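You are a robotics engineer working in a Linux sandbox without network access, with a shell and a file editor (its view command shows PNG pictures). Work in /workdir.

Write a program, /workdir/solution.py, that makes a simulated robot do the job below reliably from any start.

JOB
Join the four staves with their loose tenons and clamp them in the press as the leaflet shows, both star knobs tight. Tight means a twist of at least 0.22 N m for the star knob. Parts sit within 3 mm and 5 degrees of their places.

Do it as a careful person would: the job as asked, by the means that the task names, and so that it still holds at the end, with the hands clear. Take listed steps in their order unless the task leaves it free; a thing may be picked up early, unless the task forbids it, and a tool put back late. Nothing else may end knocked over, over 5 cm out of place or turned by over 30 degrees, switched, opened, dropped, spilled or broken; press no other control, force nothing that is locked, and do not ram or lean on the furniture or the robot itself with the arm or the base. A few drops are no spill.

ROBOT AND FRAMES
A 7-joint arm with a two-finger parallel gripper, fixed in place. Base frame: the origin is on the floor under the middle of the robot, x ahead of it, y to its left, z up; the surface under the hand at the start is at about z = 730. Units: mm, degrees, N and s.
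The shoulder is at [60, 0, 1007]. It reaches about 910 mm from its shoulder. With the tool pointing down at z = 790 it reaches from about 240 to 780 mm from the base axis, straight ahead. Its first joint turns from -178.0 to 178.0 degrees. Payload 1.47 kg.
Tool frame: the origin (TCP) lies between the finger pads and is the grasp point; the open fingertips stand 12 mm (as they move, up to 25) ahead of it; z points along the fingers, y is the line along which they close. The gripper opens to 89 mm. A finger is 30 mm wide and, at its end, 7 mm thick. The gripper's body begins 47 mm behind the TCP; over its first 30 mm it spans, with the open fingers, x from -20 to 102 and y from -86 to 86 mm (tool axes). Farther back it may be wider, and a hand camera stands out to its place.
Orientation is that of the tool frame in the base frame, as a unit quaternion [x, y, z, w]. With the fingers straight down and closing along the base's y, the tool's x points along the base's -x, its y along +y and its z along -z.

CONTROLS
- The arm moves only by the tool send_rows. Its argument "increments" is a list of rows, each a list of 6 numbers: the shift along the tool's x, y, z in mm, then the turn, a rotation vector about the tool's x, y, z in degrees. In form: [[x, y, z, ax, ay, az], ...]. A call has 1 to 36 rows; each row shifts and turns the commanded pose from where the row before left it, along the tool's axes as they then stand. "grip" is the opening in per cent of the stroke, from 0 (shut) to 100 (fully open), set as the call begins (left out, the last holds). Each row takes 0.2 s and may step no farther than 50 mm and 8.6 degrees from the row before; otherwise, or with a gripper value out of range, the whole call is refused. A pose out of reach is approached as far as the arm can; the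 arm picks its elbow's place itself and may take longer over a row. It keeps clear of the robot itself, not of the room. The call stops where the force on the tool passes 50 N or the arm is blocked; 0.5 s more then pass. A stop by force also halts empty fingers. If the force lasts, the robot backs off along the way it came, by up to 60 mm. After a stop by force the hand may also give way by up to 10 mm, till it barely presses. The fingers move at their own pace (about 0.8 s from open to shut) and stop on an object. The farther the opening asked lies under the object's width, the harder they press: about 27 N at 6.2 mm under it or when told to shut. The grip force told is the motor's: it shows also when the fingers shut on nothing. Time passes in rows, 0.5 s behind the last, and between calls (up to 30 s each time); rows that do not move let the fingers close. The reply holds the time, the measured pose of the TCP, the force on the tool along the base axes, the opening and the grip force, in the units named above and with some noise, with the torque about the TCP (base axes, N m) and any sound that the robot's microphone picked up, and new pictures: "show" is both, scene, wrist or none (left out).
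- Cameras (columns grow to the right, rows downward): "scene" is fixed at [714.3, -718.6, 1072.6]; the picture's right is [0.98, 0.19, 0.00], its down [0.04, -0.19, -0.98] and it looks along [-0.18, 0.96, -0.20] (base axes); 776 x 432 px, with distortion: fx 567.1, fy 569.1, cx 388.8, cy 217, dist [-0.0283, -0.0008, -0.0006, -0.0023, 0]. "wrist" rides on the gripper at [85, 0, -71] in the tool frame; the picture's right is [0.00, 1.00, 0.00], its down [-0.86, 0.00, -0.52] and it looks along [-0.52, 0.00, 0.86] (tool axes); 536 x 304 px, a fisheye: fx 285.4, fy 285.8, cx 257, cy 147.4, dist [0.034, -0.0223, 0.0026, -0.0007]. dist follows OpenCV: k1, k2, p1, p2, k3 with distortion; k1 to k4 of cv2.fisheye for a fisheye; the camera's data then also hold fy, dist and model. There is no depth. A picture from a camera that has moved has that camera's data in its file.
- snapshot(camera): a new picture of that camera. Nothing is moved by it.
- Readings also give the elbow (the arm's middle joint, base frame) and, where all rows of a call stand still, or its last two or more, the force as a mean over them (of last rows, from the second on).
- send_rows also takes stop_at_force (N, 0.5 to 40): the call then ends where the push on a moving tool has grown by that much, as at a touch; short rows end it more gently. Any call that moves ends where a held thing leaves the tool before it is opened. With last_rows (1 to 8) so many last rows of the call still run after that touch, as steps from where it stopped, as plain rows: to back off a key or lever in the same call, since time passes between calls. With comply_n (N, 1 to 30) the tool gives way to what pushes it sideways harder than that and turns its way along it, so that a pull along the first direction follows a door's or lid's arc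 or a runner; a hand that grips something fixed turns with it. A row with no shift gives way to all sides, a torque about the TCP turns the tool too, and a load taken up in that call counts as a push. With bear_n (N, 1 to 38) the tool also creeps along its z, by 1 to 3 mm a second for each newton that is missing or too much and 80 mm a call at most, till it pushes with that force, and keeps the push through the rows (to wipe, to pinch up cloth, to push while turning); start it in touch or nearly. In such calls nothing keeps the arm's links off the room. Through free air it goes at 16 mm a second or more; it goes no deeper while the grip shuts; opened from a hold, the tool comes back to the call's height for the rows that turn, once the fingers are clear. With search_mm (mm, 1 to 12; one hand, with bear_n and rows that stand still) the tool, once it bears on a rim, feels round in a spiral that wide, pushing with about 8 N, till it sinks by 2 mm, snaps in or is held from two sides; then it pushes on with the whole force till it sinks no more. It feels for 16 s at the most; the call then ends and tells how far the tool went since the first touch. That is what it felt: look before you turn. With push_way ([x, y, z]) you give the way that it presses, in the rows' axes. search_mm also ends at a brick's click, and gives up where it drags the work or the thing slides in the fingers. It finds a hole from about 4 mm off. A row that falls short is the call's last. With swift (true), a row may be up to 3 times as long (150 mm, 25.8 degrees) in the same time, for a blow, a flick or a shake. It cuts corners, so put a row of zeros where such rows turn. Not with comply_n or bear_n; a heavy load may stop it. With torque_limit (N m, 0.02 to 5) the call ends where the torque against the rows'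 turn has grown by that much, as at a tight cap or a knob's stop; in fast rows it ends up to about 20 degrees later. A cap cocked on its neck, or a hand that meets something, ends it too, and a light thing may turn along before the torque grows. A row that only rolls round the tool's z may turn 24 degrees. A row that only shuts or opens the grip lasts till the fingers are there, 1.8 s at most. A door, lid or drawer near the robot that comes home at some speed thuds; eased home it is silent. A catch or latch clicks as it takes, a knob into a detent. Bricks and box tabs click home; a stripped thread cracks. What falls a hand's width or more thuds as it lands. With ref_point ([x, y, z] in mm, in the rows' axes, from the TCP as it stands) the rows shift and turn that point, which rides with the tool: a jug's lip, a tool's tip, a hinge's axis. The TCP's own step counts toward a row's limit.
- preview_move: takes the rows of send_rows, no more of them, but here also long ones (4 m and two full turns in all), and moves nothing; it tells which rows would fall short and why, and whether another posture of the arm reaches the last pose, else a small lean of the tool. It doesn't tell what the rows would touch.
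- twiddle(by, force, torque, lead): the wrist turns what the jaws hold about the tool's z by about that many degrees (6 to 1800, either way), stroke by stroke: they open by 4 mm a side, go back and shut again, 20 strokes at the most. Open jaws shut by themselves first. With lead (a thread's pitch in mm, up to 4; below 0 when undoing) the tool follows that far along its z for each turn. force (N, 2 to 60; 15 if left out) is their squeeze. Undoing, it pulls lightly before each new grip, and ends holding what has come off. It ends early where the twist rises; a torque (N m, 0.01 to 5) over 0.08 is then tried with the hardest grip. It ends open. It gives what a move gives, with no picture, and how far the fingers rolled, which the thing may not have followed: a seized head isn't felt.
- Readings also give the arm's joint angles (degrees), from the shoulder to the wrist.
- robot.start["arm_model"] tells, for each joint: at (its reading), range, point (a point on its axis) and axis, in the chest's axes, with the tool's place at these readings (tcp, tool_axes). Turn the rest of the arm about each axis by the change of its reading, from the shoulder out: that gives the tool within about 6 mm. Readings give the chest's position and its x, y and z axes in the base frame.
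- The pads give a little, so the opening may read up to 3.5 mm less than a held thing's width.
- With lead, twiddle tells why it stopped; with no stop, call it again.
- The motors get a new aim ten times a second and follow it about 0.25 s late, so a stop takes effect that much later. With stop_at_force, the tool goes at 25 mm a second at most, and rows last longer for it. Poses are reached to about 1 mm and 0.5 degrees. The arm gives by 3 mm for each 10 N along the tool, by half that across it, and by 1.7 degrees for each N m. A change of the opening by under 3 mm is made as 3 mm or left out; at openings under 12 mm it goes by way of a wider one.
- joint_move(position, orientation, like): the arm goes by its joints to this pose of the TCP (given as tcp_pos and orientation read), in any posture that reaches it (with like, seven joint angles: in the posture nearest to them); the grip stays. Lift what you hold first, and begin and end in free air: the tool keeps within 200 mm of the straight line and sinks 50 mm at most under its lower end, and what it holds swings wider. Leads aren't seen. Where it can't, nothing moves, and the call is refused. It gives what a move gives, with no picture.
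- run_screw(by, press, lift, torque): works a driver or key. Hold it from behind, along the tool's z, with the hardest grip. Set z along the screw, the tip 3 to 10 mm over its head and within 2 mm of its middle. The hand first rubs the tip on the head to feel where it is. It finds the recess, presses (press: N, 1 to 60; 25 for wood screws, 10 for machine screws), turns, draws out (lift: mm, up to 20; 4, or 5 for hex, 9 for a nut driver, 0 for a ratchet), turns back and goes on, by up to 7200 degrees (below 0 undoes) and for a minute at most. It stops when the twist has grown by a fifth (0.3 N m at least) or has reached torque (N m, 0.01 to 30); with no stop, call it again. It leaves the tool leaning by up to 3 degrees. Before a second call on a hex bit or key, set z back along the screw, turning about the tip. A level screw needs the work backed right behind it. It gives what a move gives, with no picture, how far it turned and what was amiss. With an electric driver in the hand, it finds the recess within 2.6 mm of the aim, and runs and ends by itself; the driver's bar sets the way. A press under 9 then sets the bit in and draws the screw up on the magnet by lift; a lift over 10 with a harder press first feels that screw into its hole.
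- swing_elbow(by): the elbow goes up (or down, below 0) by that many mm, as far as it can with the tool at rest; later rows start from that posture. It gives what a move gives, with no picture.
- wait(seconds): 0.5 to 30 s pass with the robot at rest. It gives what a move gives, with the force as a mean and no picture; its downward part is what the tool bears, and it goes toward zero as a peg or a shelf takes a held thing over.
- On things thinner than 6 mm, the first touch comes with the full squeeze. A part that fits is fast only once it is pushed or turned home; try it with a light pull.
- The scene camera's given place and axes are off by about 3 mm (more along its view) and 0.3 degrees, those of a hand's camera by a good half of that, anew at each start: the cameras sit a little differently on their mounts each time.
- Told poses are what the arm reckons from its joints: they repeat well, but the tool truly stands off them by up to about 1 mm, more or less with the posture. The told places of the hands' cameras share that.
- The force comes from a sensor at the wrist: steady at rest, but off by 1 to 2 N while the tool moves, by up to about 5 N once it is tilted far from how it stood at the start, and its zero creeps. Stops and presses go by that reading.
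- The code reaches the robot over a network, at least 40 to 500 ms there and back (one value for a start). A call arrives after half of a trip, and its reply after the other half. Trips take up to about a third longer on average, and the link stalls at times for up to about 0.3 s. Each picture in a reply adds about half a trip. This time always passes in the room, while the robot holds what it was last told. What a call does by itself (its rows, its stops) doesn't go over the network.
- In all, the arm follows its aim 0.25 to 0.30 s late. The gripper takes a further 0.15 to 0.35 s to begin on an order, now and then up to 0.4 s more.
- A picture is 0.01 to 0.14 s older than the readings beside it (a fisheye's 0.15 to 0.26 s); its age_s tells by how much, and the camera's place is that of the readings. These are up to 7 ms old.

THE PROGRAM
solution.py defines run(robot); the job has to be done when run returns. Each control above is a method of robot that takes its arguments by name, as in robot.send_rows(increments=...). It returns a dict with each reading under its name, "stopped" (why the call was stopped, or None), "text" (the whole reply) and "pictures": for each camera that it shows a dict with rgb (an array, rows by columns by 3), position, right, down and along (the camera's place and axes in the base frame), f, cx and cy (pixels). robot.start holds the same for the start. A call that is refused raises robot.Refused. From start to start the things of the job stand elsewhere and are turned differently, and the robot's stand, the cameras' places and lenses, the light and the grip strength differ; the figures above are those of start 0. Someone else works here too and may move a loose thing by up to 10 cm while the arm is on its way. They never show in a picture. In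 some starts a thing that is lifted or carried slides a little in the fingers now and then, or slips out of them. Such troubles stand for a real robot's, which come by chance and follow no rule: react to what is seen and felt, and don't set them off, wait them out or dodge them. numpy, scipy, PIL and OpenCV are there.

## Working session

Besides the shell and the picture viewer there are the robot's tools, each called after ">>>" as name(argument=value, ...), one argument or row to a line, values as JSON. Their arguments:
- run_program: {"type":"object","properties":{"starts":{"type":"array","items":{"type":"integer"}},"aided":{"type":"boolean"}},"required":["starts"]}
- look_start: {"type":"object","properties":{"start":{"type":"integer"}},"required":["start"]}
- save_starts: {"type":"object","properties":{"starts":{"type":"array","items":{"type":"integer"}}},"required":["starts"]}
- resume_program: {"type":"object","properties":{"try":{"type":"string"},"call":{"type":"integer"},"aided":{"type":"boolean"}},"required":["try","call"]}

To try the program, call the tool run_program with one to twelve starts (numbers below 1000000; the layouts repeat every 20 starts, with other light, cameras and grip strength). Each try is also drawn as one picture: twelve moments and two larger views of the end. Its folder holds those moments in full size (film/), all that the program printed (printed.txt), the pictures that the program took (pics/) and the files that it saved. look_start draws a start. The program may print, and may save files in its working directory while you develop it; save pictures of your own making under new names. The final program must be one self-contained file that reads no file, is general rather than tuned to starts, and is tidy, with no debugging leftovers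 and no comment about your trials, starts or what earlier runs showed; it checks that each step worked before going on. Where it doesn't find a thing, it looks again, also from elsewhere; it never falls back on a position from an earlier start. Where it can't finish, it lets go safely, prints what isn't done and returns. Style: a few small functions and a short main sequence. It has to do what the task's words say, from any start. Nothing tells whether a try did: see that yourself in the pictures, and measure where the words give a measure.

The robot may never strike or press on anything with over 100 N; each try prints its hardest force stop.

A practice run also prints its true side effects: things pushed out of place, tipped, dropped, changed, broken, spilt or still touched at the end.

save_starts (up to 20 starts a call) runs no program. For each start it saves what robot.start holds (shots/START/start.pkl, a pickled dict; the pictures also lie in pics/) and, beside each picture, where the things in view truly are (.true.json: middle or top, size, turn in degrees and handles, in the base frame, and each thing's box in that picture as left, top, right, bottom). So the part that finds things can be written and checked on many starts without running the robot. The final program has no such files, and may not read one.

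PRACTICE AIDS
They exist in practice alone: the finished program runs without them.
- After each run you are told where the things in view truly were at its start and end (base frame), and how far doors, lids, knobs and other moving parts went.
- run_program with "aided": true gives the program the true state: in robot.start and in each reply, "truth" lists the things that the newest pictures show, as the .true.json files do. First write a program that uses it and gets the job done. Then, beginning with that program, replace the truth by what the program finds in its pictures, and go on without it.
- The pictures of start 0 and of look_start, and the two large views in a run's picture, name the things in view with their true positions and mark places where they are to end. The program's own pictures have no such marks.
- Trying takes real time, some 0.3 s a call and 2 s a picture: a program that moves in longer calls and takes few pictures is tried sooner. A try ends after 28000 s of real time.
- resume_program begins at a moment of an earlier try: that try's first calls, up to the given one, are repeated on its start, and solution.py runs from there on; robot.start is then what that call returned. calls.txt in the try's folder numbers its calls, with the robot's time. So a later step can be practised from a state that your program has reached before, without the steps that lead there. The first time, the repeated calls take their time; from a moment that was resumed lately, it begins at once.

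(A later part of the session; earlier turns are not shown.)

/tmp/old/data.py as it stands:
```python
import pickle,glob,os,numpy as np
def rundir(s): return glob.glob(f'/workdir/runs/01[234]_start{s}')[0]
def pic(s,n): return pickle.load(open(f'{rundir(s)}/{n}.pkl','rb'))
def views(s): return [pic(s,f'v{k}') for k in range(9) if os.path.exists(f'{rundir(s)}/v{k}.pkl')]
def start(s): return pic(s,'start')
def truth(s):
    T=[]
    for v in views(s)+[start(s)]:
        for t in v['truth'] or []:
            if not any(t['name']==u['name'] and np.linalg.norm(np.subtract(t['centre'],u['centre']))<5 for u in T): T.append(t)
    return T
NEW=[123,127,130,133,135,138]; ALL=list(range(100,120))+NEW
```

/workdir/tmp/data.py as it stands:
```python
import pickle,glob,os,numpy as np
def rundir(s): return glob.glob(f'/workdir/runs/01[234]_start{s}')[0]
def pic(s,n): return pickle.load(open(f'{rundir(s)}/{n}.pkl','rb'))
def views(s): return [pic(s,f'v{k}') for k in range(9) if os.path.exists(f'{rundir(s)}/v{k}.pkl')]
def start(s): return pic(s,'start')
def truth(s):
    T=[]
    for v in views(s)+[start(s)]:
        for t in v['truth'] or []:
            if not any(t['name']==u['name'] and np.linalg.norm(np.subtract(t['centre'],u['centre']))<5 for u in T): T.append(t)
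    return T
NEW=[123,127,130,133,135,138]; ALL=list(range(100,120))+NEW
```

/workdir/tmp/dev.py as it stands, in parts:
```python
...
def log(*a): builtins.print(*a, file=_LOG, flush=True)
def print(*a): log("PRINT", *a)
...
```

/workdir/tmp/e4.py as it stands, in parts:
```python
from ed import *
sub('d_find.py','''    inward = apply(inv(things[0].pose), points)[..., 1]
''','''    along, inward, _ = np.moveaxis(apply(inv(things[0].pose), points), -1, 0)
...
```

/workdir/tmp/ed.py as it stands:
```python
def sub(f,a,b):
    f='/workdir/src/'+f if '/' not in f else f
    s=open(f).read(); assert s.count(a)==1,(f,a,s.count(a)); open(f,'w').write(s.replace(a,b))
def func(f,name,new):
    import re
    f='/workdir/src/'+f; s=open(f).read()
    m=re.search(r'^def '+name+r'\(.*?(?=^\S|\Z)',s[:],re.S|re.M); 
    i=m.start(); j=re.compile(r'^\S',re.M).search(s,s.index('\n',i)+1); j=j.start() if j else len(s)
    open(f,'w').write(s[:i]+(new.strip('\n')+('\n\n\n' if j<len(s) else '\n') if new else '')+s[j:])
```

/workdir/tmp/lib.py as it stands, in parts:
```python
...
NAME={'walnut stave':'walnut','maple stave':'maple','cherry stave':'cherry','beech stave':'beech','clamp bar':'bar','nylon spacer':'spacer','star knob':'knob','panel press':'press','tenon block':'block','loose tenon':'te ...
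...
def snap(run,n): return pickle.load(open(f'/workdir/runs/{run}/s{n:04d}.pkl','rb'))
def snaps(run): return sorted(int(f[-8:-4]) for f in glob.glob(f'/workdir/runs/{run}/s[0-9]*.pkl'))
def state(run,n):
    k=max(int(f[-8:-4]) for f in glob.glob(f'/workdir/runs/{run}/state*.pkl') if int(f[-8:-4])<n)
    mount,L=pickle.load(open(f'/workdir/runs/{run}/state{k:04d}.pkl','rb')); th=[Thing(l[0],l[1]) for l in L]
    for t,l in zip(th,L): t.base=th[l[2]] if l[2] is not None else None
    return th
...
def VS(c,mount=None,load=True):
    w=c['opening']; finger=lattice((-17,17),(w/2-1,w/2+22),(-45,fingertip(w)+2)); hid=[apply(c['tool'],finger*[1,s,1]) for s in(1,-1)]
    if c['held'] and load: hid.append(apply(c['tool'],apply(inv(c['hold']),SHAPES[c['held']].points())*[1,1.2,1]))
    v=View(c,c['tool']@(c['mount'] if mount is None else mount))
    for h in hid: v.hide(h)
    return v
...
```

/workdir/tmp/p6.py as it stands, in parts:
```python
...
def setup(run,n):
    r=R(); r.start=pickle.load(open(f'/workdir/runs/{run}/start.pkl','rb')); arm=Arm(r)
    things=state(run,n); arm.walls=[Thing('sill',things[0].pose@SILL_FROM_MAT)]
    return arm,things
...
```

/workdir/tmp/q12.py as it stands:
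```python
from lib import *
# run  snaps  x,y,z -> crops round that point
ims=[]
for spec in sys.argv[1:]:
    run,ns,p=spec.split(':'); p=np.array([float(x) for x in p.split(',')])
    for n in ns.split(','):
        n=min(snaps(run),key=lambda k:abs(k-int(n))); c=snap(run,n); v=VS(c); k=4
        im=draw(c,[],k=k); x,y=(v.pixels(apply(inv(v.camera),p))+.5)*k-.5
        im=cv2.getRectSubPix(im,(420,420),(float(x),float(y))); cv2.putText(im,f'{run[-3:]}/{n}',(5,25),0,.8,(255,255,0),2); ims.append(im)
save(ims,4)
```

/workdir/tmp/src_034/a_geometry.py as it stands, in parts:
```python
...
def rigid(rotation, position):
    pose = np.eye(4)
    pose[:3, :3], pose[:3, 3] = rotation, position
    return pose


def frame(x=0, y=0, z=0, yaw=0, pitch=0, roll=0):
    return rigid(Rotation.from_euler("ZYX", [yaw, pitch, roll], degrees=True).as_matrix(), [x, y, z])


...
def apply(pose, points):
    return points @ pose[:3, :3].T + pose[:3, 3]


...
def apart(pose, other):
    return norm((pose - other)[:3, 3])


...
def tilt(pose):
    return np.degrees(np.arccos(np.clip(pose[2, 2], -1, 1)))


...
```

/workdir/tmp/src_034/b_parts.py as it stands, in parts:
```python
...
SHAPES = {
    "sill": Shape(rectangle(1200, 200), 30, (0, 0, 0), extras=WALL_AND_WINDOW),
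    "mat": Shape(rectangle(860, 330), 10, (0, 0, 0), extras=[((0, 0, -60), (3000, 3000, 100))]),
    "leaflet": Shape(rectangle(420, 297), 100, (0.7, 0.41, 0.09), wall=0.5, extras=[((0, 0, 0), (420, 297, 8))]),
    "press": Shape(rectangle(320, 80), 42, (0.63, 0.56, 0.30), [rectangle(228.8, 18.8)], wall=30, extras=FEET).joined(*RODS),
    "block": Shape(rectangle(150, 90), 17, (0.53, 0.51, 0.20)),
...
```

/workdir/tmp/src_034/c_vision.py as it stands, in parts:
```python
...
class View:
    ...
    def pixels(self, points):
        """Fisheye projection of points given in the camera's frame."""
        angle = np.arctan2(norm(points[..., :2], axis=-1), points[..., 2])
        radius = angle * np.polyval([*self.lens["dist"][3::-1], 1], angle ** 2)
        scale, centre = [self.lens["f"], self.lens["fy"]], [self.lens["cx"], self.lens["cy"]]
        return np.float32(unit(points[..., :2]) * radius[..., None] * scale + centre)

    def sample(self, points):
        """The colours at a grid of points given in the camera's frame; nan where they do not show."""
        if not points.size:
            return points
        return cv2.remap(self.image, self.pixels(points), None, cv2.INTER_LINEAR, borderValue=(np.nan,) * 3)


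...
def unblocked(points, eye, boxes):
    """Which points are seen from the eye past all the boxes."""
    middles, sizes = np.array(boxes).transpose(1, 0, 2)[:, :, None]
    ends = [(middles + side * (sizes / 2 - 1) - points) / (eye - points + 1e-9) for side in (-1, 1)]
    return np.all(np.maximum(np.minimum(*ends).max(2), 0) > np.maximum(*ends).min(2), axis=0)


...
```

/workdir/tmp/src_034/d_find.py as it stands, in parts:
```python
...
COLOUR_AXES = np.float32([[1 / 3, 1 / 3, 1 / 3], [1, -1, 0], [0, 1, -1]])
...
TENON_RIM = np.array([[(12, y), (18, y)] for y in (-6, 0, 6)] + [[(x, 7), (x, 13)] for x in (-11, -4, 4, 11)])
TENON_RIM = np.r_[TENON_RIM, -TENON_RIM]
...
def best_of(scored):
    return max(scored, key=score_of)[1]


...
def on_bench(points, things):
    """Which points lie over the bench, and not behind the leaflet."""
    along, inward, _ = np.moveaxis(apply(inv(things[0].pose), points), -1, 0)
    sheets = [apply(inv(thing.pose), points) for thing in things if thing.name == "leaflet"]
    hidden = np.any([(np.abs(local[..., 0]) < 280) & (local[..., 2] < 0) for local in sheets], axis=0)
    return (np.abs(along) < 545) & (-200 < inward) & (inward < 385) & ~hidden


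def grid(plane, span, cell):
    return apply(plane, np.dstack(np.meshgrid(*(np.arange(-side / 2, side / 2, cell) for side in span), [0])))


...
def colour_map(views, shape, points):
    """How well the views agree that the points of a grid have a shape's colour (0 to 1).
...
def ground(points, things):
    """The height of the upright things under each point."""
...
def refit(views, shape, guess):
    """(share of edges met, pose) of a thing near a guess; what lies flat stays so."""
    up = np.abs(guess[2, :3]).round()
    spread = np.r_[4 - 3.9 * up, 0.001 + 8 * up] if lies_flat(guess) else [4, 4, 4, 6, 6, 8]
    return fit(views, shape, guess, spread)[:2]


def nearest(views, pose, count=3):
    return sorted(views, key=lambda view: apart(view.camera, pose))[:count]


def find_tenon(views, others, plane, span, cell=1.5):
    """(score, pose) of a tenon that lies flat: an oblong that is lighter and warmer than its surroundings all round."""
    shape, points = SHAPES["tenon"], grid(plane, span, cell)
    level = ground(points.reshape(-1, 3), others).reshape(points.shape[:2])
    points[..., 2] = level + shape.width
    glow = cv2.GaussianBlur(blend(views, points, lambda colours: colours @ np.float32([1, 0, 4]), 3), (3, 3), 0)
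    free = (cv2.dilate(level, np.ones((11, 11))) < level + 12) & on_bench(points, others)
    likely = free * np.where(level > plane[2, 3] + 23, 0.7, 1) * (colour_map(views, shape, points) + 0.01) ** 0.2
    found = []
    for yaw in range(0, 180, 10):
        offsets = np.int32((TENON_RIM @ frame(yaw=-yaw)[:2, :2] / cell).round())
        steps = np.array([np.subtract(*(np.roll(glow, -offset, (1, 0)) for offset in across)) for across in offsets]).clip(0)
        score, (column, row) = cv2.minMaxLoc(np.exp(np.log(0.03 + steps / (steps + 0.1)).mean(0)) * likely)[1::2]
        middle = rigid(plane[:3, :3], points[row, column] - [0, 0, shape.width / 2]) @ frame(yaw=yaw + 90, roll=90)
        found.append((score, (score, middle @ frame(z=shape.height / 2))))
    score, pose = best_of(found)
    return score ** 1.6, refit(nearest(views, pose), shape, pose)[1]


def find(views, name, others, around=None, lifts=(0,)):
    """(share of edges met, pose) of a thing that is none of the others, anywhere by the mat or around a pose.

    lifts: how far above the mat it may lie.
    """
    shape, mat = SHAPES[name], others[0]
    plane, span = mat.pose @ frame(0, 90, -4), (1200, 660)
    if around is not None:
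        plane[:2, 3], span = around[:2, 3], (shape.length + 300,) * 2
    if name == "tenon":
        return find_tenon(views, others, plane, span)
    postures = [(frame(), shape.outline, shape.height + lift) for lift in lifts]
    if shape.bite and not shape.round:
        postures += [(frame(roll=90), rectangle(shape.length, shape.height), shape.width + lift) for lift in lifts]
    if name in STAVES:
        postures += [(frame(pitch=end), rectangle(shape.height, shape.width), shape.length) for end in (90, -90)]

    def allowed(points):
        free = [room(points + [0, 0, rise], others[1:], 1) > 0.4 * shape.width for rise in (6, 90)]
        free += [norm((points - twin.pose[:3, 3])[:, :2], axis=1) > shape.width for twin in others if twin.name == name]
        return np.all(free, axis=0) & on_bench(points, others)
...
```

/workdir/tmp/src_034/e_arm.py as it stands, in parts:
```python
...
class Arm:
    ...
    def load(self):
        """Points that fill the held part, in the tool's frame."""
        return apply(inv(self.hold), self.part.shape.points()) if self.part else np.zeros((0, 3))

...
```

```bash
cd /workdir; for f in runs/0{19,21,22,25,26,31,32,33,34}_*/log.txt; do h=$(grep -o "passed its limit at [0-9]* N" $f | sort | uniq -c | tr '\n' ' '); [ -n "$h" ] && echo $f $h; done; cd tmp; python q12.py 034_start504:354,357,360,363:475,554,747; python - <<'E'
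from p6 import *
arm,things=setup('034_start504',350)
print([(t.name,apply(inv(things[0].pose),t.pose[:3,3]).round()) for t in things[:3]], apply(inv(things[0].pose),np.array([475,554,747])))
L=things[1]; print(apply(inv(things[0].pose),apply(L.pose,np.array([[210,-148.5,0],[-210,-148.5,0]]))))
E
```

```text
runs/022_start411/log.txt 2 passed its limit at 50 N
runs/025_start431/log.txt 2 passed its limit at 50 N
runs/026_start458/log.txt 2 passed its limit at 69 N
runs/034_start502/log.txt 1 passed its limit at 50 N
runs/034_start507/log.txt 1 passed its limit at 50 N
[('mat', array([0., 0., 0.])), ('leaflet', array([-241.,  258.,  123.])), ('press', array([-1., 50., 42.]))] [-167.52  171.95    6.44]
[[ -32.32  191.52  -11.73]
 [-452.3   189.88   -7.6 ]]
```

View /workdir/tmp/a.png

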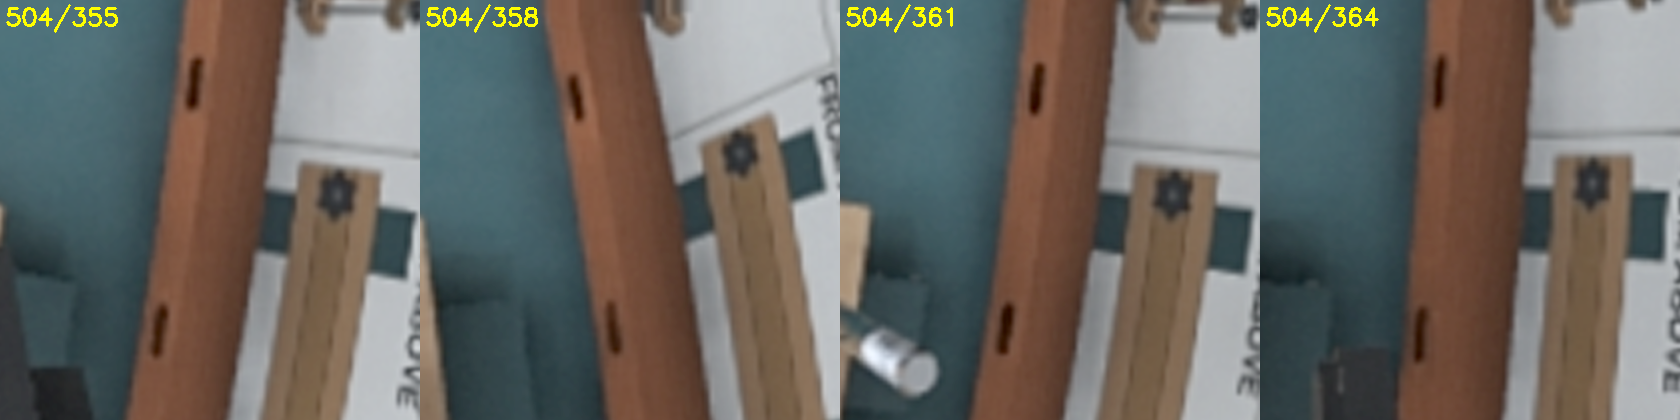

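```bash
cd /workdir; cat tmp/g7.py; cat tmp/ed.py; cat tmp/r7.py
nproc
```

```text
from g5 import scene,CASES
from lib import *
import time
for run,t,ns in CASES:
    line=''
    for k,wide in((2,0),(14,1)):
        things,vs,P=scene(run,t,ns,k)
        if not vs: continue
        if wide: vs=[VS(c) for c in (snap(run,n) for n in ns[:40]) if c['tool'][2,3]>1000 and not c['held']][:20]
        others=[x for x in things if x.name!='tenon' or x.base]
        t0=time.time(); s,p=find(vs,'tenon',others,None if wide else frame(*P+[20,-30,0]))
        d=apply(p,np.array([0,0,-15]))-P
        line+=f' | {s:.2f} '+('ok' if norm(d)<8 else 'other' if any(r==run and norm(d+P-u['centre'])<8 for r,u,_ in CASES) else f'WRONG {(d+P).round()}')
    print(run[-3:],P[2],line)
def sub(f,a,b):
    f='/workdir/src/'+f if '/' not in f else f
    s=open(f).read(); assert s.count(a)==1,(f,a,s.count(a)); open(f,'w').write(s.replace(a,b))
def func(f,name,new):
    import re
    f='/workdir/src/'+f; s=open(f).read()
    m=re.search(r'^def '+name+r'\(.*?(?=^\S|\Z)',s[:],re.S|re.M); 
    i=m.start(); j=re.compile(r'^\S',re.M).search(s,s.index('\n',i)+1); j=j.start() if j else len(s)
    open(f,'w').write(s[:i]+(new.strip('\n')+('\n\n\n' if j<len(s) else '\n') if new else '')+s[j:])
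from p6 import *
import lib
arm,things=setup('032_start491',480); part=[t for t in things if t.name=='tenon' and not t.base][0]; P0=part.pose.copy()
class Stop(Exception): pass
def d(arm,tool,**k): print('  tool',tool[:3,3],'lean',round(180-tilt(tool)),'cam',round(heading(tool[:,0]))); raise Stop
lib.descend=d
for dx,yaw in((-11,24),(0,0),(10,0),(25,0),(25,30),(25,60),(25,-30),(25,-60),(15,24)):
    mid=apply(P0,np.array([0,0,-15.])); part.pose=frame(*mid+[dx,0,0],yaw)@frame(*-mid)@P0; others=besides(things,part); t0=time.time()
    g=next((g for goals in resting_poses(part,others) if (g:=easiest_grasp(arm,part,goals,others))),None)
    print(dx,yaw,g and (round(g.cost),round(180-tilt(g.hold)),g.width),round(time.time()-t0))
    if not g:
        try: drag_clear(arm,things,part)
        except (Stop,Trouble) as e: print('  ',repr(e))
c=snap('032_start491',289); print(edge_offsets(VS(c),Shape(rectangle(10,10),5,(0,0,0),extras=[((0,0,0),(500,500,500))]),frame(0,0,100),3)[2].shape)
2
```

```bash
cd /workdir/tmp; cat g5.py; time python g7.py
```

```text
from g4 import *
def blend(views, points, measure):
    total, weights = 0, 1e-3
    for view in views:
        seen = np.float32(apply(inv(view.camera), points))
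        value = measure(np.log(view.sample(seen)) @ COLOUR_AXES.T)
        weight = np.isfinite(value) * (400 / norm(seen, axis=2)) ** 4
        total, weights = total + np.nan_to_num(value) * weight, weights + weight
    return np.float32(total / weights)
def patch(outline, half=20):
    k=np.zeros((2*half+1,)*2,np.float32); big=np.zeros((8*half+4,)*2,np.uint8)
    cv2.fillPoly(big,[np.int32(16*(4*(outline+half+.5)-.5))],255,shift=4); k=cv2.resize(np.float32(big),k.shape,interpolation=cv2.INTER_AREA)
    return k/k.sum()
def detect(views, others, plane, span, W=(1,0,2), cell=1.5):
    points = apply(plane, np.dstack(np.meshgrid(*(np.arange(-side / 2, side / 2, cell) for side in span), [0])))
    points[...,2]=ground(points.reshape(-1,3),others).reshape(points.shape[:2])+6
    glow=blend(views,points,lambda c:c@np.float32(W))
    like=blend(views,points,lambda c:-0.5*(((c-(.42,.62,.36))/(.4,.07,.07))**2).sum(2).clip(0,8))
    best=[];yaws=np.arange(0,180,10)
    for yaw in yaws:
        R=frame(yaw=-yaw)[:2,:2]/cell
        f=lambda pic,size,at:cv2.filter2D(pic,-1,patch((rectangle(*size)+at)@R))
        sides=[f(glow,(3,15),(s*11.5,0))-f(glow,(3,15),(s*17.5,0)) for s in(1,-1)]+[f(glow,(24,3),(0,s*6.5))-f(glow,(24,3),(0,s*12.5)) for s in(1,-1)]
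        sides=np.clip(sides,0,None); sides=sides/(sides+.1)
        sd=np.sqrt(np.maximum(f(glow**2,(23,13),(0,0))-f(glow,(23,13),(0,0))**2,0))
        best.append((sides+.05).prod(0)**.25*np.exp(f(like,(23,13),(0,0))/2)*np.exp(-(sd/.15)**2))
    best=np.array(best); b=best.max(0); out=[]
    for _ in range(5):
        s,(c,r)=cv2.minMaxLoc(b)[1::2]; out.append((s,points[r,c],heading(plane[:,0])+yaws[best[:,r,c].argmax()])); cv2.circle(b,(c,r),14,0,-1)
    return out,glow,best.max(0)
def scene(run,t,ns,k=2):
    things=state(run,ns[0]); P=np.array(t['centre'],float); vs=[]
    for n in ns[:70]:
        c=snap(run,n)
        if c['tool'][2,3]<1000 or c['held']: continue
        v=VS(c); p=apply(inv(v.camera),P); q=v.pixels(p)
        if 10<q[0]<526 and 10<q[1]<294 and norm(p)<560 and all(apart(v.camera,w.camera)>30 for w in vs): vs.append(v)
        if len(vs)==k: break
    return things,vs,P
if __name__=='__main__':
  ims=[]
  for run,t,ns in CASES:
    things,vs,P=scene(run,t,ns,int(sys.argv[1]))
    if not vs: continue
    others=[x for x in things if x.name!='tenon' or x.base]
    plane=things[0].pose.copy(); plane[:2,3]=P[:2]+[20,-30]
    out,glow,b=detect(vs,others,plane,(450,450),eval(sys.argv[2]))
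    tr_=[s for s,p,y in out if norm((p-P)[:2])<6]; fp=[(round(s,2),p.round()) for s,p,y in out if norm((p-P)[:2])>=6][:1]
    print(run[-3:],P,len(vs),'true',np.round(tr_,2),'false',fp)
    ims.append(np.uint8(np.dstack([np.clip(glow*80+60,0,255)]*2+[np.clip(glow*80+60+b*400*(b>.2),0,255)])))
  save(ims,5)
400 785.0  | 0.35 ok | 0.34 WRONG [160. 526. 781.]
409 733.0  | 0.58 ok | 0.57 ok
411 785.0  | 0.36 WRONG [ 530. -190.  785.] | 0.49 WRONG [ 271. -202.  733.]
413 733.0  | 0.68 ok | 0.68 ok
414 739.0  | 0.68 ok | 0.74 ok
415 743.0  | 0.86 ok | 0.87 ok
416 743.0  | 0.74 ok | 0.75 ok
416 743.0  | 0.68 ok | 0.76 other
416 743.0  | 0.50 ok | 0.74 other
417 743.0  | 0.86 ok | 0.87 ok
418 743.0  | 0.87 ok | 0.87 ok
418 743.0  | 0.81 ok | 0.80 ok
418 743.0  | 0.82 ok | 0.83 ok
418 743.0  | 0.84 ok | 0.84 ok
419 743.0  | 0.85 ok | 0.89 ok
420 743.0  | 0.91 ok | 0.93 ok
420 743.0  | 0.91 ok | 0.91 ok
420 743.0  | 0.91 ok | 0.91 ok
420 760.0  | 0.68 ok | 0.68 ok
421 743.0  | 0.89 ok | 0.89 ok
421 743.0  | 0.90 ok | 0.90 ok
421 760.0  | 0.45 WRONG [ 524. -198.  760.] | 0.38 ok
421 760.0  | 0.64 ok | 0.65 ok
423 760.0  | 0.72 ok | 0.73 ok
423 760.0  | 0.67 ok | 0.64 ok
426 743.0  | 0.87 ok | 0.85 ok
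426 743.0  | 0.84 ok | 0.85 ok
426 743.0  | 0.86 ok | 0.86 ok
428 743.0  | 0.90 ok | 0.90 ok
428 743.0  | 0.87 ok | 0.86 ok
428 743.0  | 0.41 ok | 0.77 ok
428 733.0  | 0.79 ok | 0.79 ok
428 743.0  | 0.83 ok | 0.81 ok
428 743.0  | 0.10 WRONG [725.  63. 761.] | 0.78 other
428 743.0  | 0.84 ok | 0.84 ok
428 743.0  | 0.70 ok | 0.69 ok
431 743.0  | 0.86 ok | 0.89 ok
431 743.0  | 0.90 ok | 0.89 ok
431 743.0  | 0.83 ok | 0.83 ok
436 743.0  | 0.91 ok | 0.91 ok
436 760.0  | 0.76 ok | 0.77 ok
436 760.0  | 0.74 ok | 0.73 ok
439 743.0  | 0.88 ok | 0.90 ok
439 743.0  | 0.83 ok | 0.82 ok
439 743.0  | 0.87 ok | 0.87 ok
439 743.0  | 0.86 ok | 0.86 ok
439 743.0  | 0.85 ok | 0.85 ok
439 743.0  | 0.91 ok | 0.92 ok
439 743.0  | 0.92 ok | 0.93 ok
439 743.0  | 0.83 ok | 0.83 ok
real	2m36.235s
user	3m1.743s
sys	0m5.875s
```

```bash
cd /workdir/tmp; cat g4.py | head -30; cat > g8.py <<'E'
# build cached test set of loose tenons
from lib import *
CASES=[]
for run in sorted(r.split('/')[-1] for r in glob.glob('/workdir/runs/0*_start*') if r.split('/')[-1][:3] in('022','025','026','031','032','034')):
    seen={}
    for n in snaps(run):
        c=snap(run,n)
        if c['held']=='tenon' or not c['truth']: continue
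        for t in c['truth']:
            if NAME.get(t['name'])=='tenon' and 725<t['centre'][2]<800 and (t['tilt']>25 or t['centre'][2]<757):
                k=next((k for k in seen if norm(np.subtract(k,t['centre']))<2.5),tuple(t['centre']))
                seen.setdefault(k,(t,[]))[1].append(n)
    for t,ns in seen.values():
        things=state(run,ns[0]); P=np.array(t['centre'],float); vs=[];keep=[]
        for n in ns[:70]:
            c=snap(run,n)
            if c['tool'][2,3]<1000 or c['held']: continue
            v=VS(c); p=apply(inv(v.camera),P); q=v.pixels(p)
            if 10<q[0]<526 and 10<q[1]<294 and norm(p)<480 and np.isfinite(v.image[int(q[1]),int(q[0]),0]) and all(apart(v.camera,w.camera)>30 for w in vs): vs.append(v); keep.append(n)
            if len(vs)==2: break
        wide=[n for n in ns[:40] if snap(run,n)['tool'][2,3]>1000 and not snap(run,n)['held']][:14]
        if keep: CASES.append((run,t,keep,wide))
pickle.dump(CASES,open('tenons.pkl','wb')); print(len(CASES))
E
time python g8.py
```

```text
from lib import *
CASES=[c for c in pickle.load(open('tenon_cases.pkl','rb')) if c[1]['centre'][2]>700]
sh=SHAPES['tenon']
def truepose(t,k=0): return frame(*t['centre'],t['yaw']+k)@frame(roll=90)@frame(z=15)
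if __name__=='__main__':
  for run,t,ns in CASES:
    rows=[]
    for n in ns[:60]:
        c=snap(run,n); v=VS(c); P=truepose(t); p=apply(inv(v.camera),np.array(t['centre'],float)); q=v.pixels(p)
        if not(20<q[0]<516 and 20<q[1]<284) or norm(p)>520: continue
        pts=np.array(t['centre'])+lattice((-5,5),(-5,5),(3,3))
        col=np.log(v.sample(apply(inv(v.camera),pts)[None])[0])@COLOUR_AXES.T
        if not np.isfinite(col).all(): continue
        m=max(refit([v],sh,truepose(t,k))[0] for k in(0,90))
        rows.append([norm(p),*col.mean(0),m,refit([v],sh,truepose(t,0))[0]])
    rows=np.array(rows)
    if len(rows): print(run[-3:],t['centre'],len(rows),np.median(rows,0),rows.std(0)[1:5])
107
real	0m11.683s
user	0m3.885s
sys	0m3.285s
```

```bash
cd /workdir/tmp; cat > g9.py <<'E'
import os; os.environ['OMP_NUM_THREADS']='1'; os.environ['OPENBLAS_NUM_THREADS']='1'
from lib import *
import lib,time
cv2.setNumThreads(1)
CASES=pickle.load(open('tenons.pkl','rb'))
def run_cases(label,wide=False,sel=None):
    out=[]
    for i,(run,t,keep,w) in enumerate(CASES):
        if sel and i not in sel: continue
        things=state(run,keep[0]); P=np.array(t['centre'],float)
        vs=[VS(snap(run,n)) for n in (w if wide else keep)]
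        others=[x for x in things if x.name!='tenon' or x.base and norm(x.pose[:3,3]-P)>0 and any(NAME.get(u['name'])=='tenon' and norm(x.pose[:3,3]-[0,0,15]-u['centre'])<6 for u in snap(run,keep[0])['truth'])]
        t0=time.time(); s,p=lib.find(vs,'tenon',others,None if wide else frame(*P+[20,-30,0]))
        d=apply(p,np.array([0,0,-15]))-P
        res='ok' if norm(d)<9 else 'other' if any(r==run and norm(d+P-u['centre'])<9 for r,u,*_ in CASES) else 'WRONG'
        out.append((i,run[-3:],P,t['tilt'],s,res,(d+P).round(),time.time()-t0,tilt(p)))
    pickle.dump(out,open(f'res_{label}.pkl','wb')); return out
def show(*labels,lim=.62):
    R=[pickle.load(open(f'res_{l}.pkl','rb')) for l in labels]
    for rows in zip(*R):
        if any(r[5]=='WRONG' or r[4]<lim for r in rows): print(*rows[0][:2],rows[0][2].astype(int),'t',rows[0][3],*[f'| {r[4]:.2f} {r[5]} {r[6].astype(int) if r[5]=="WRONG" else ""} t{r[8]:.0f}' for r in rows])
    for r in R: print('ok>.55:',sum(x[5]!='WRONG' and x[4]>.55 for x in r),'ok',sum(x[5]!='WRONG' for x in r),'wrong>.55',sum(x[5]=='WRONG' and x[4]>.55 for x in r),'of',len(r),'time',np.mean([x[7] for x in r]).round(1))
if __name__=='__main__':
    run_cases(sys.argv[1],len(sys.argv)>2)
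E
python g9.py old; python -c "
from g9 import *
show('old')"
```

```text
0 400 [626 186 785] t 90 | 0.35 ok  t90
1 411 [363 -51 755] t 0 | 0.41 WRONG [ 513 -143  815] t90
2 411 [ 524 -106  785] t 90 | 0.36 WRONG [ 530 -190  785] t90
8 416 [507 366 743] t 90 | 0.49 ok  t90
19 420 [324 471 755] t 0 | 0.26 WRONG [464 355 785] t90
23 421 [ 369 -341  756] t 180 | 0.26 WRONG [ 367 -338  743] t90
24 421 [ 512 -206  760] t 90 | 0.45 WRONG [ 524 -198  760] t90
37 428 [663  -2 755] t 0 | 0.23 other  t90
43 431 [365 -50 755] t 0 | 0.39 WRONG [270 -37 733] t90
46 436 [522  37 755] t 0 | 0.27 WRONG [393  55 733] t90
54 439 [256 375 756] t 0 | 0.40 other  t90
57 443 [542 101 785] t 90 | 0.63 WRONG [545 102 756] t90
58 443 [ 381 -190  755] t 0 | 0.29 WRONG [ 272 -133  734] t90
62 443 [417 512 756] t 180 | 0.35 WRONG [351 339 766] t90
63 445 [ 578 -193  739] t 58 | 0.59 ok  t90
68 458 [555  55 756] t 180 | 0.33 WRONG [753 -24 732] t90
72 474 [528 253 755] t 0 | 0.35 WRONG [418 248 781] t90
76 478 [543  16 755] t 0 | 0.34 WRONG [468  98 765] t90
77 491 [567 -24 743] t 90 | 0.37 ok  t90
80 496 [535  48 756] t 180 | 0.35 WRONG [398  57 734] t90
82 497 [598 269 755] t 0 | 0.40 WRONG [513 222 786] t90
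83 499 [695  96 743] t 90 | 0.37 WRONG [811 -45 734] t90
85 499 [667 -41 755] t 0 | 0.45 other  t90
86 500 [760 153 743] t 90 | 0.27 ok  t90
88 501 [ 368 -341  755] t 0 | 0.24 WRONG [ 372 -335  745] t90
91 502 [194 494 755] t 0 | 0.36 WRONG [354 404 785] t90
94 502 [182 453 756] t 180 | 0.31 WRONG [131 327 733] t90
98 504 [616 116 756] t 180 | 0.33 WRONG [504 134 766] t90
100 505 [ 517 -410  733] t 90 | 0.62 ok  t90
101 505 [479 303 755] t 180 | 0.37 WRONG [363 420 782] t90
103 506 [ 345 -440  756] t 180 | 0.26 WRONG [ 270 -381  733] t90
106 507 [331 383 755] t 0 | 0.35 WRONG [447 428 781] t90
ok>.55: 77 ok 84 wrong>.55 1 of 107 time 0.1
```

```bash
cd /workdir/tmp; cat > e1.py <<'E'
from ed import *
sub('d_find.py','(np.abs(along) < 545) &','(np.abs(along - 40) < 590) &')
sub('d_find.py','plane, span = mat.pose @ frame(0, 90, -4), (1200, 660)','plane, span = mat.pose @ frame(40, 90, -4), (1260, 660)')
func('d_find.py','blend','''
def in_sight(view, points, things):
    """Which points of a grid the camera sees past the things."""
    def past(thing):
        local = inv(thing.pose)
        return unblocked(apply(local, points.reshape(-1, 3)), apply(local, view.camera[:3, 3]), thing.shape.boxes)

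    return np.all([past(thing) for thing in things], axis=0).reshape(points.shape[:2]) if things else True


def blend(views, points, measure, unseen, things=()):
    """A measure of the colours that the views show at a grid of points; the closer views count more."""
    total, weights = 0, 0
    for view in views:
        seen = np.float32(apply(inv(view.camera), points))
        value = measure(np.log(view.sample(seen)) @ COLOUR_AXES.T)
        weight = np.isfinite(value) * in_sight(view, points, things) * (400 / norm(seen, axis=2)) ** 4
        total, weights = total + np.nan_to_num(value) * weight, weights + weight
    return np.float32(np.where(weights > 0, total + np.nan_to_num(unseen) * 0.02, unseen * 0.02) / (weights + 0.02))
''')
func('d_find.py','find_tenon','''
NEUTRAL, STEP, OCC = 0.5, 11, True
def find_tenon(views, others, plane, span, cell=1.5):
    """(score, pose) of a tenon that lies flat: an oblong that is lighter and warmer than its surroundings all round."""
    shape, points = SHAPES["tenon"], grid(plane, span, cell)
    level = ground(points.reshape(-1, 3), others).reshape(points.shape[:2])
    points[..., 2] = level + shape.width
    glow = cv2.GaussianBlur(blend(views, points, lambda colours: colours @ np.float32([1, 0, 4]), np.nan, others[1:] if OCC else ()), (3, 3), 0)
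    free = (cv2.dilate(level, np.ones((11, 11))) < level + 12) & on_bench(points, others) & np.isfinite(glow)
    likely = free * np.where(level > plane[2, 3] + 23, 0.7, 1) * (colour_map(views, shape, points) + 0.01) ** 0.2
    found = []
    for yaw in range(0, 180, 10):
        offsets = np.int32((TENON_RIM @ frame(yaw=-yaw)[:2, :2] / cell).round())
        steps = np.array([np.subtract(*(np.roll(glow, -offset, (1, 0)) for offset in across)) for across in offsets]).clip(0)
        even = np.array([np.abs(np.roll(level, -across[1], (1, 0)) - level) < STEP for across in offsets])
        marks = np.where(even & np.isfinite(steps), 0.03 + steps / (steps + 0.1), NEUTRAL)
        score, (column, row) = cv2.minMaxLoc(np.exp(np.log(marks).mean(0)) * likely)[1::2]
        middle = rigid(plane[:3, :3], points[row, column] - [0, 0, shape.width / 2]) @ frame(yaw=yaw + 90, roll=90)
        found.append((score, (score, middle @ frame(z=shape.height / 2))))
    score, pose = best_of(found)
    return score ** 1.6, refit(nearest(views, pose), shape, pose)[1]
''')
E
python e1.py; cat > g10.py <<'E'
from g9 import *
for lab,N,S,O in eval(sys.argv[1]):
    lib.NEUTRAL,lib.STEP,lib.OCC=N,S,O; run_cases(lab)
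E
python g10.py "[('a',.5,11,1),('b',.5,1000,1)]" & python g10.py "[('c',.5,11,0),('d',.35,11,1)]"; wait; python -c "
from g9 import *
import g9
for l in ('old','a','b','c','d'):
    R=pickle.load(open(f'res_{l}.pkl','rb')); pickle.dump([r for r in R if 20<r[3]<160],open(f'res_f{l}.pkl','wb'))
    print(l,'upright false scores',sorted([round(r[4],2) for r in R if not 20<r[3]<160 and r[5]=='WRONG'])[-8:])
show('fold','fa','fb','fc','fd',lim=.55)"
```

```text
old upright false scores [0.35, 0.35, 0.35, 0.36, 0.37, 0.39, 0.4, 0.41]
a upright false scores [0.36, 0.36, 0.36, 0.36, 0.37, 0.37, 0.39, 0.47]
b upright false scores [0.36, 0.36, 0.36, 0.36, 0.37, 0.37, 0.39, 0.47]
c upright false scores [0.36, 0.37, 0.37, 0.37, 0.37, 0.39, 0.43, 0.49]
d upright false scores [0.31, 0.31, 0.32, 0.32, 0.33, 0.35, 0.39, 0.42]
0 400 [626 186 785] t 90 | 0.35 ok  t90 | 0.26 ok  t90 | 0.35 ok  t90 | 0.26 ok  t90 | 0.22 ok  t90
2 411 [ 524 -106  785] t 90 | 0.36 WRONG [ 530 -190  785] t90 | 0.26 WRONG [ 632 -294  733] t90 | 0.26 WRONG [ 632 -294  733] t90 | 0.26 WRONG [ 632 -294  733] t90 | 0.21 WRONG [ 640 -276  733] t90
8 416 [507 366 743] t 90 | 0.49 ok  t90 | 0.66 other  t90 | 0.66 other  t90 | 0.62 other  t90 | 0.56 other  t90
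24 421 [ 512 -206  760] t 90 | 0.45 WRONG [ 524 -198  760] t90 | 0.32 WRONG [ 523 -198  760] t90 | 0.36 WRONG [ 524 -198  760] t90 | 0.35 WRONG [ 523 -198  760] t90 | 0.25 WRONG [ 524 -198  760] t90
47 436 [607 192 760] t 90 | 0.76 ok  t90 | 0.55 ok  t90 | 0.72 ok  t90 | 0.70 ok  t90 | 0.49 ok  t90
57 443 [542 101 785] t 90 | 0.63 WRONG [545 102 756] t90 | 0.47 WRONG [548 110 744] t90 | 0.68 WRONG [548 110 744] t90 | 0.47 WRONG [547 110 744] t90 | 0.34 WRONG [548 110 744] t90
65 458 [703 183 760] t 90 | 0.74 ok  t90 | 0.50 ok  t90 | 0.60 ok  t90 | 0.51 ok  t90 | 0.41 ok  t90
66 458 [700 181 760] t 90 | 0.72 ok  t90 | 0.56 ok  t90 | 0.56 ok  t90 | 0.60 ok  t90 | 0.49 ok  t90
73 478 [768 100 767] t 90 | 0.68 ok  t90 | 0.44 ok  t90 | 0.54 ok  t90 | 0.51 ok  t90 | 0.33 ok  t90
74 478 [766 100 760] t 90 | 0.69 ok  t90 | 0.47 ok  t90 | 0.57 ok  t90 | 0.50 ok  t90 | 0.37 ok  t90
77 491 [567 -24 743] t 90 | 0.37 ok  t90 | 0.37 ok  t90 | 0.37 ok  t90 | 0.42 WRONG [467 107 743] t90 | 0.37 ok  t90
78 496 [644 242 760] t 90 | 0.80 ok  t90 | 0.49 WRONG [637 246 744] t90 | 0.69 ok  t90 | 0.44 WRONG [637 251 744] t90 | 0.40 WRONG [637 246 744] t90
83 499 [695  96 743] t 90 | 0.37 WRONG [811 -45 734] t90 | 0.65 ok  t90 | 0.65 ok  t90 | 0.65 ok  t90 | 0.58 ok  t90
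86 500 [760 153 743] t 90 | 0.27 ok  t90 | 0.57 ok  t90 | 0.57 ok  t90 | 0.54 ok  t90 | 0.49 ok  t90
95 503 [564  71 755] t 90 | 0.81 ok  t90 | 0.55 ok  t90 | 0.76 ok  t90 | 0.59 ok  t90 | 0.49 ok  t90
96 503 [587  70 749] t 90 | 0.82 ok  t90 | 0.62 ok  t90 | 0.69 ok  t90 | 0.64 ok  t90 | 0.53 ok  t90
ok>.55: 77 ok 81 wrong>.55 1 of 85 time 0.1
ok>.55: 75 ok 81 wrong>.55 0 of 85 time 0.4
ok>.55: 79 ok 82 wrong>.55 1 of 85 time 0.5
ok>.55: 75 ok 80 wrong>.55 0 of 85 time 0.2
ok>.55: 71 ok 81 wrong>.55 0 of 85 time 0.4
```

```bash
cd /workdir/tmp; cat > e2.py <<'E'
from ed import *
sub('d_find.py','''        even = np.array([np.abs(np.roll(level, -across[1], (1, 0)) - level) < STEP for across in offsets])
''','''        even = np.array([np.roll(level, -across[1], (1, 0)) - level < STEP for across in offsets])
''')
sub('d_find.py','others[1:] if OCC else ()','[t for t in others[1:] if OCC==1 or t.name!="tenon"]')
E
python e2.py; python g10.py "[('e',.5,11,1),('f',.5,1000,2)]" & python g10.py "[('g',.6,1000,2),('h',.6,11,2)]"; wait; cat > g11.py <<'E'
from g9 import *
L=sys.argv[1:]
for l in L:
    R=pickle.load(open(f'res_{l}.pkl','rb')); pickle.dump([r for r in R if 20<r[3]<160],open(f'res_f{l}.pkl','wb'))
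    print(l,'upright false scores',sorted([round(r[4],2) for r in R if not 20<r[3]<160 and r[5]=='WRONG'])[-8:])
show(*['f'+l for l in L],lim=.57)
E
python g11.py old b e f g h | sed 's/ t90//g'
```

```text
old upright false scores [0.35, 0.35, 0.35, 0.36, 0.37, 0.39, 0.4, 0.41]
b upright false scores [0.36, 0.36, 0.36, 0.36, 0.37, 0.37, 0.39, 0.47]
e upright false scores [0.36, 0.36, 0.36, 0.36, 0.37, 0.37, 0.39, 0.47]
f upright false scores [0.36, 0.36, 0.36, 0.36, 0.37, 0.37, 0.39, 0.47]
g upright false scores [0.39, 0.4, 0.4, 0.41, 0.41, 0.41, 0.41, 0.5]
h upright false scores [0.4, 0.4, 0.4, 0.41, 0.41, 0.41, 0.41, 0.5]
0 400 [626 186 785] t 90 | 0.35 ok  | 0.35 ok  | 0.35 ok  | 0.35 ok  | 0.35 ok  | 0.35 ok 
2 411 [ 524 -106  785] t 90 | 0.36 WRONG [ 530 -190  785] | 0.26 WRONG [ 632 -294  733] | 0.26 WRONG [ 632 -294  733] | 0.26 WRONG [ 632 -294  733] | 0.30 WRONG [ 632 -294  733] | 0.30 WRONG [ 632 -294  733]
8 416 [507 366 743] t 90 | 0.49 ok  | 0.66 other  | 0.66 other  | 0.66 other  | 0.72 other  | 0.72 other 
24 421 [ 512 -206  760] t 90 | 0.45 WRONG [ 524 -198  760] | 0.36 WRONG [ 524 -198  760] | 0.36 WRONG [ 524 -198  760] | 0.39 WRONG [ 524 -198  760] | 0.42 WRONG [ 524 -198  760] | 0.42 WRONG [ 524 -198  760]
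57 443 [542 101 785] t 90 | 0.63 WRONG [545 102 756] | 0.68 WRONG [548 110 744] | 0.53 WRONG [548 105 756] | 0.68 WRONG [548 110 744] | 0.68 WRONG [548 110 744] | 0.59 WRONG [548 107 756]
66 458 [700 181 760] t 90 | 0.72 ok  | 0.56 ok  | 0.56 ok  | 0.56 ok  | 0.61 ok  | 0.61 ok 
73 478 [768 100 767] t 90 | 0.68 ok  | 0.54 ok  | 0.54 ok  | 0.55 ok  | 0.59 ok  | 0.60 ok 
77 491 [567 -24 743] t 90 | 0.37 ok  | 0.37 ok  | 0.37 ok  | 0.37 ok  | 0.37 ok  | 0.37 ok 
83 499 [695  96 743] t 90 | 0.37 WRONG [811 -45 734] | 0.65 ok  | 0.65 ok  | 0.65 ok  | 0.69 ok  | 0.69 ok 
86 500 [760 153 743] t 90 | 0.27 ok  | 0.57 ok  | 0.57 ok  | 0.57 ok  | 0.62 ok  | 0.62 ok 
ok>.55: 77 ok 81 wrong>.55 1 of 85 time 0.1
ok>.55: 79 ok 82 wrong>.55 1 of 85 time 0.5
ok>.55: 79 ok 82 wrong>.55 0 of 85 time 0.5
ok>.55: 80 ok 82 wrong>.55 1 of 85 time 0.5
ok>.55: 80 ok 82 wrong>.55 1 of 85 time 0.4
ok>.55: 80 ok 82 wrong>.55 1 of 85 time 0.6
```

```bash
cd /workdir/tmp; cat > e3.py <<'E'
from ed import *
sub('d_find.py','NEUTRAL, STEP, OCC = 0.5, 11, True\n','')
sub('d_find.py','''        even = np.array([np.roll(level, -across[1], (1, 0)) - level < STEP for across in offsets])
        marks = np.where(even & np.isfinite(steps), 0.03 + steps / (steps + 0.1), NEUTRAL)
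''','''        marks = np.nan_to_num(0.03 + steps / (steps + 0.1), nan=0.6)
''')
sub('d_find.py','[t for t in others[1:] if OCC==1 or t.name!="tenon"]','others[1:]')
sub('d_find.py','''    if name == "tenon":
        return find_tenon(views, others, plane, span)
''','''    if name == "tenon" and not UPRIGHT:
        return find_tenon(views, others, plane, span)
''')
sub('d_find.py','if shape.bite and not shape.round:','if shape.bite and shape.long:')
sub('d_find.py','def find(views','UPRIGHT=0\ndef find(views')
E
python e3.py; cat > g12.py <<'E'
from g9 import *
lib.UPRIGHT=1
R=run_cases('up',len(sys.argv)>1)
for r in R:
    if not 20<r[3]<160: print(*r[:2],r[2].astype(int),f'{r[4]:.2f}',r[5],r[6], f'{r[7]:.1f}s')
print('flat cases',sorted([(round(r[4],2),r[5][0]) for r in R if 20<r[3]<160])[-25:])
E
sed -i 's/        d=apply(p,np.array(\[0,0,-15\]))-P/        p=np.eye(4) if p is None else p; d=apply(p,np.array([0,0,-15]))-P/' g9.py; python g12.py
```

```text
1 411 [363 -51 755] 0.59 ok [362. -52. 755.] 1.0s
19 420 [324 471 755] 0.64 ok [323. 470. 755.] 0.6s
23 421 [ 369 -341  756] 0.63 ok [ 369. -342.  755.] 0.5s
37 428 [663  -2 755] 0.65 ok [662.  -3. 756.] 1.0s
43 431 [365 -50 755] 0.60 ok [365. -50. 755.] 1.1s
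46 436 [522  37 755] 0.62 ok [521.  37. 755.] 0.9s
54 439 [256 375 756] 0.62 ok [255. 375. 755.] 0.9s
58 443 [ 381 -190  755] 0.66 ok [ 381. -189.  756.] 0.9s
62 443 [417 512 756] 0.62 ok [416. 511. 756.] 0.8s
68 458 [555  55 756] 0.73 ok [555.  55. 754.] 0.8s
72 474 [528 253 755] 0.64 ok [528. 253. 755.] 0.8s
76 478 [543  16 755] 0.41 WRONG [498. -22. 745.] 0.8s
80 496 [535  48 756] 0.63 ok [535.  48. 756.] 0.6s
82 497 [598 269 755] 0.65 ok [598. 269. 756.] 0.6s
85 499 [667 -41 755] 0.60 ok [667. -41. 756.] 0.6s
88 501 [ 368 -341  755] 0.68 ok [ 368. -342.  757.] 0.6s
91 502 [194 494 755] 0.66 ok [194. 492. 755.] 0.6s
94 502 [182 453 756] 0.53 ok [183. 452. 755.] 0.9s
98 504 [616 116 756] 0.72 ok [617. 114. 756.] 0.6s
101 505 [479 303 755] 0.64 ok [478. 303. 756.] 0.6s
103 506 [ 345 -440  756] 0.69 ok [ 346. -440.  755.] 0.6s
106 507 [331 383 755] 0.63 WRONG [312. 238. 777.] 0.4s
flat cases [(np.float64(0.39), 'W'), (np.float64(0.39), 'W'), (np.float64(0.4), 'o'), (np.float64(0.41), 'W'), (np.float64(0.41), 'o'), (np.float64(0.42), 'W'), (np.float64(0.42), 'W'), (np.float64(0.42), 'W'), (np.float64(0.43), 'W'), (np.float64(0.43), 'W'), (np.float64(0.43), 'W'), (np.float64(0.44), 'W'), (np.float64(0.44), 'W'), (np.float64(0.45), 'W'), (np.float64(0.45), 'W'), (np.float64(0.46), 'W'), (np.float64(0.47), 'W'), (np.float64(0.47), 'W'), (np.float64(0.48), 'W'), (np.float64(0.48), 'W'), (np.float64(0.49), 'W'), (np.float64(0.5), 'W'), (np.float64(0.51), 'W'), (np.float64(0.52), 'W'), (np.float64(0.61), 'W')]
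```

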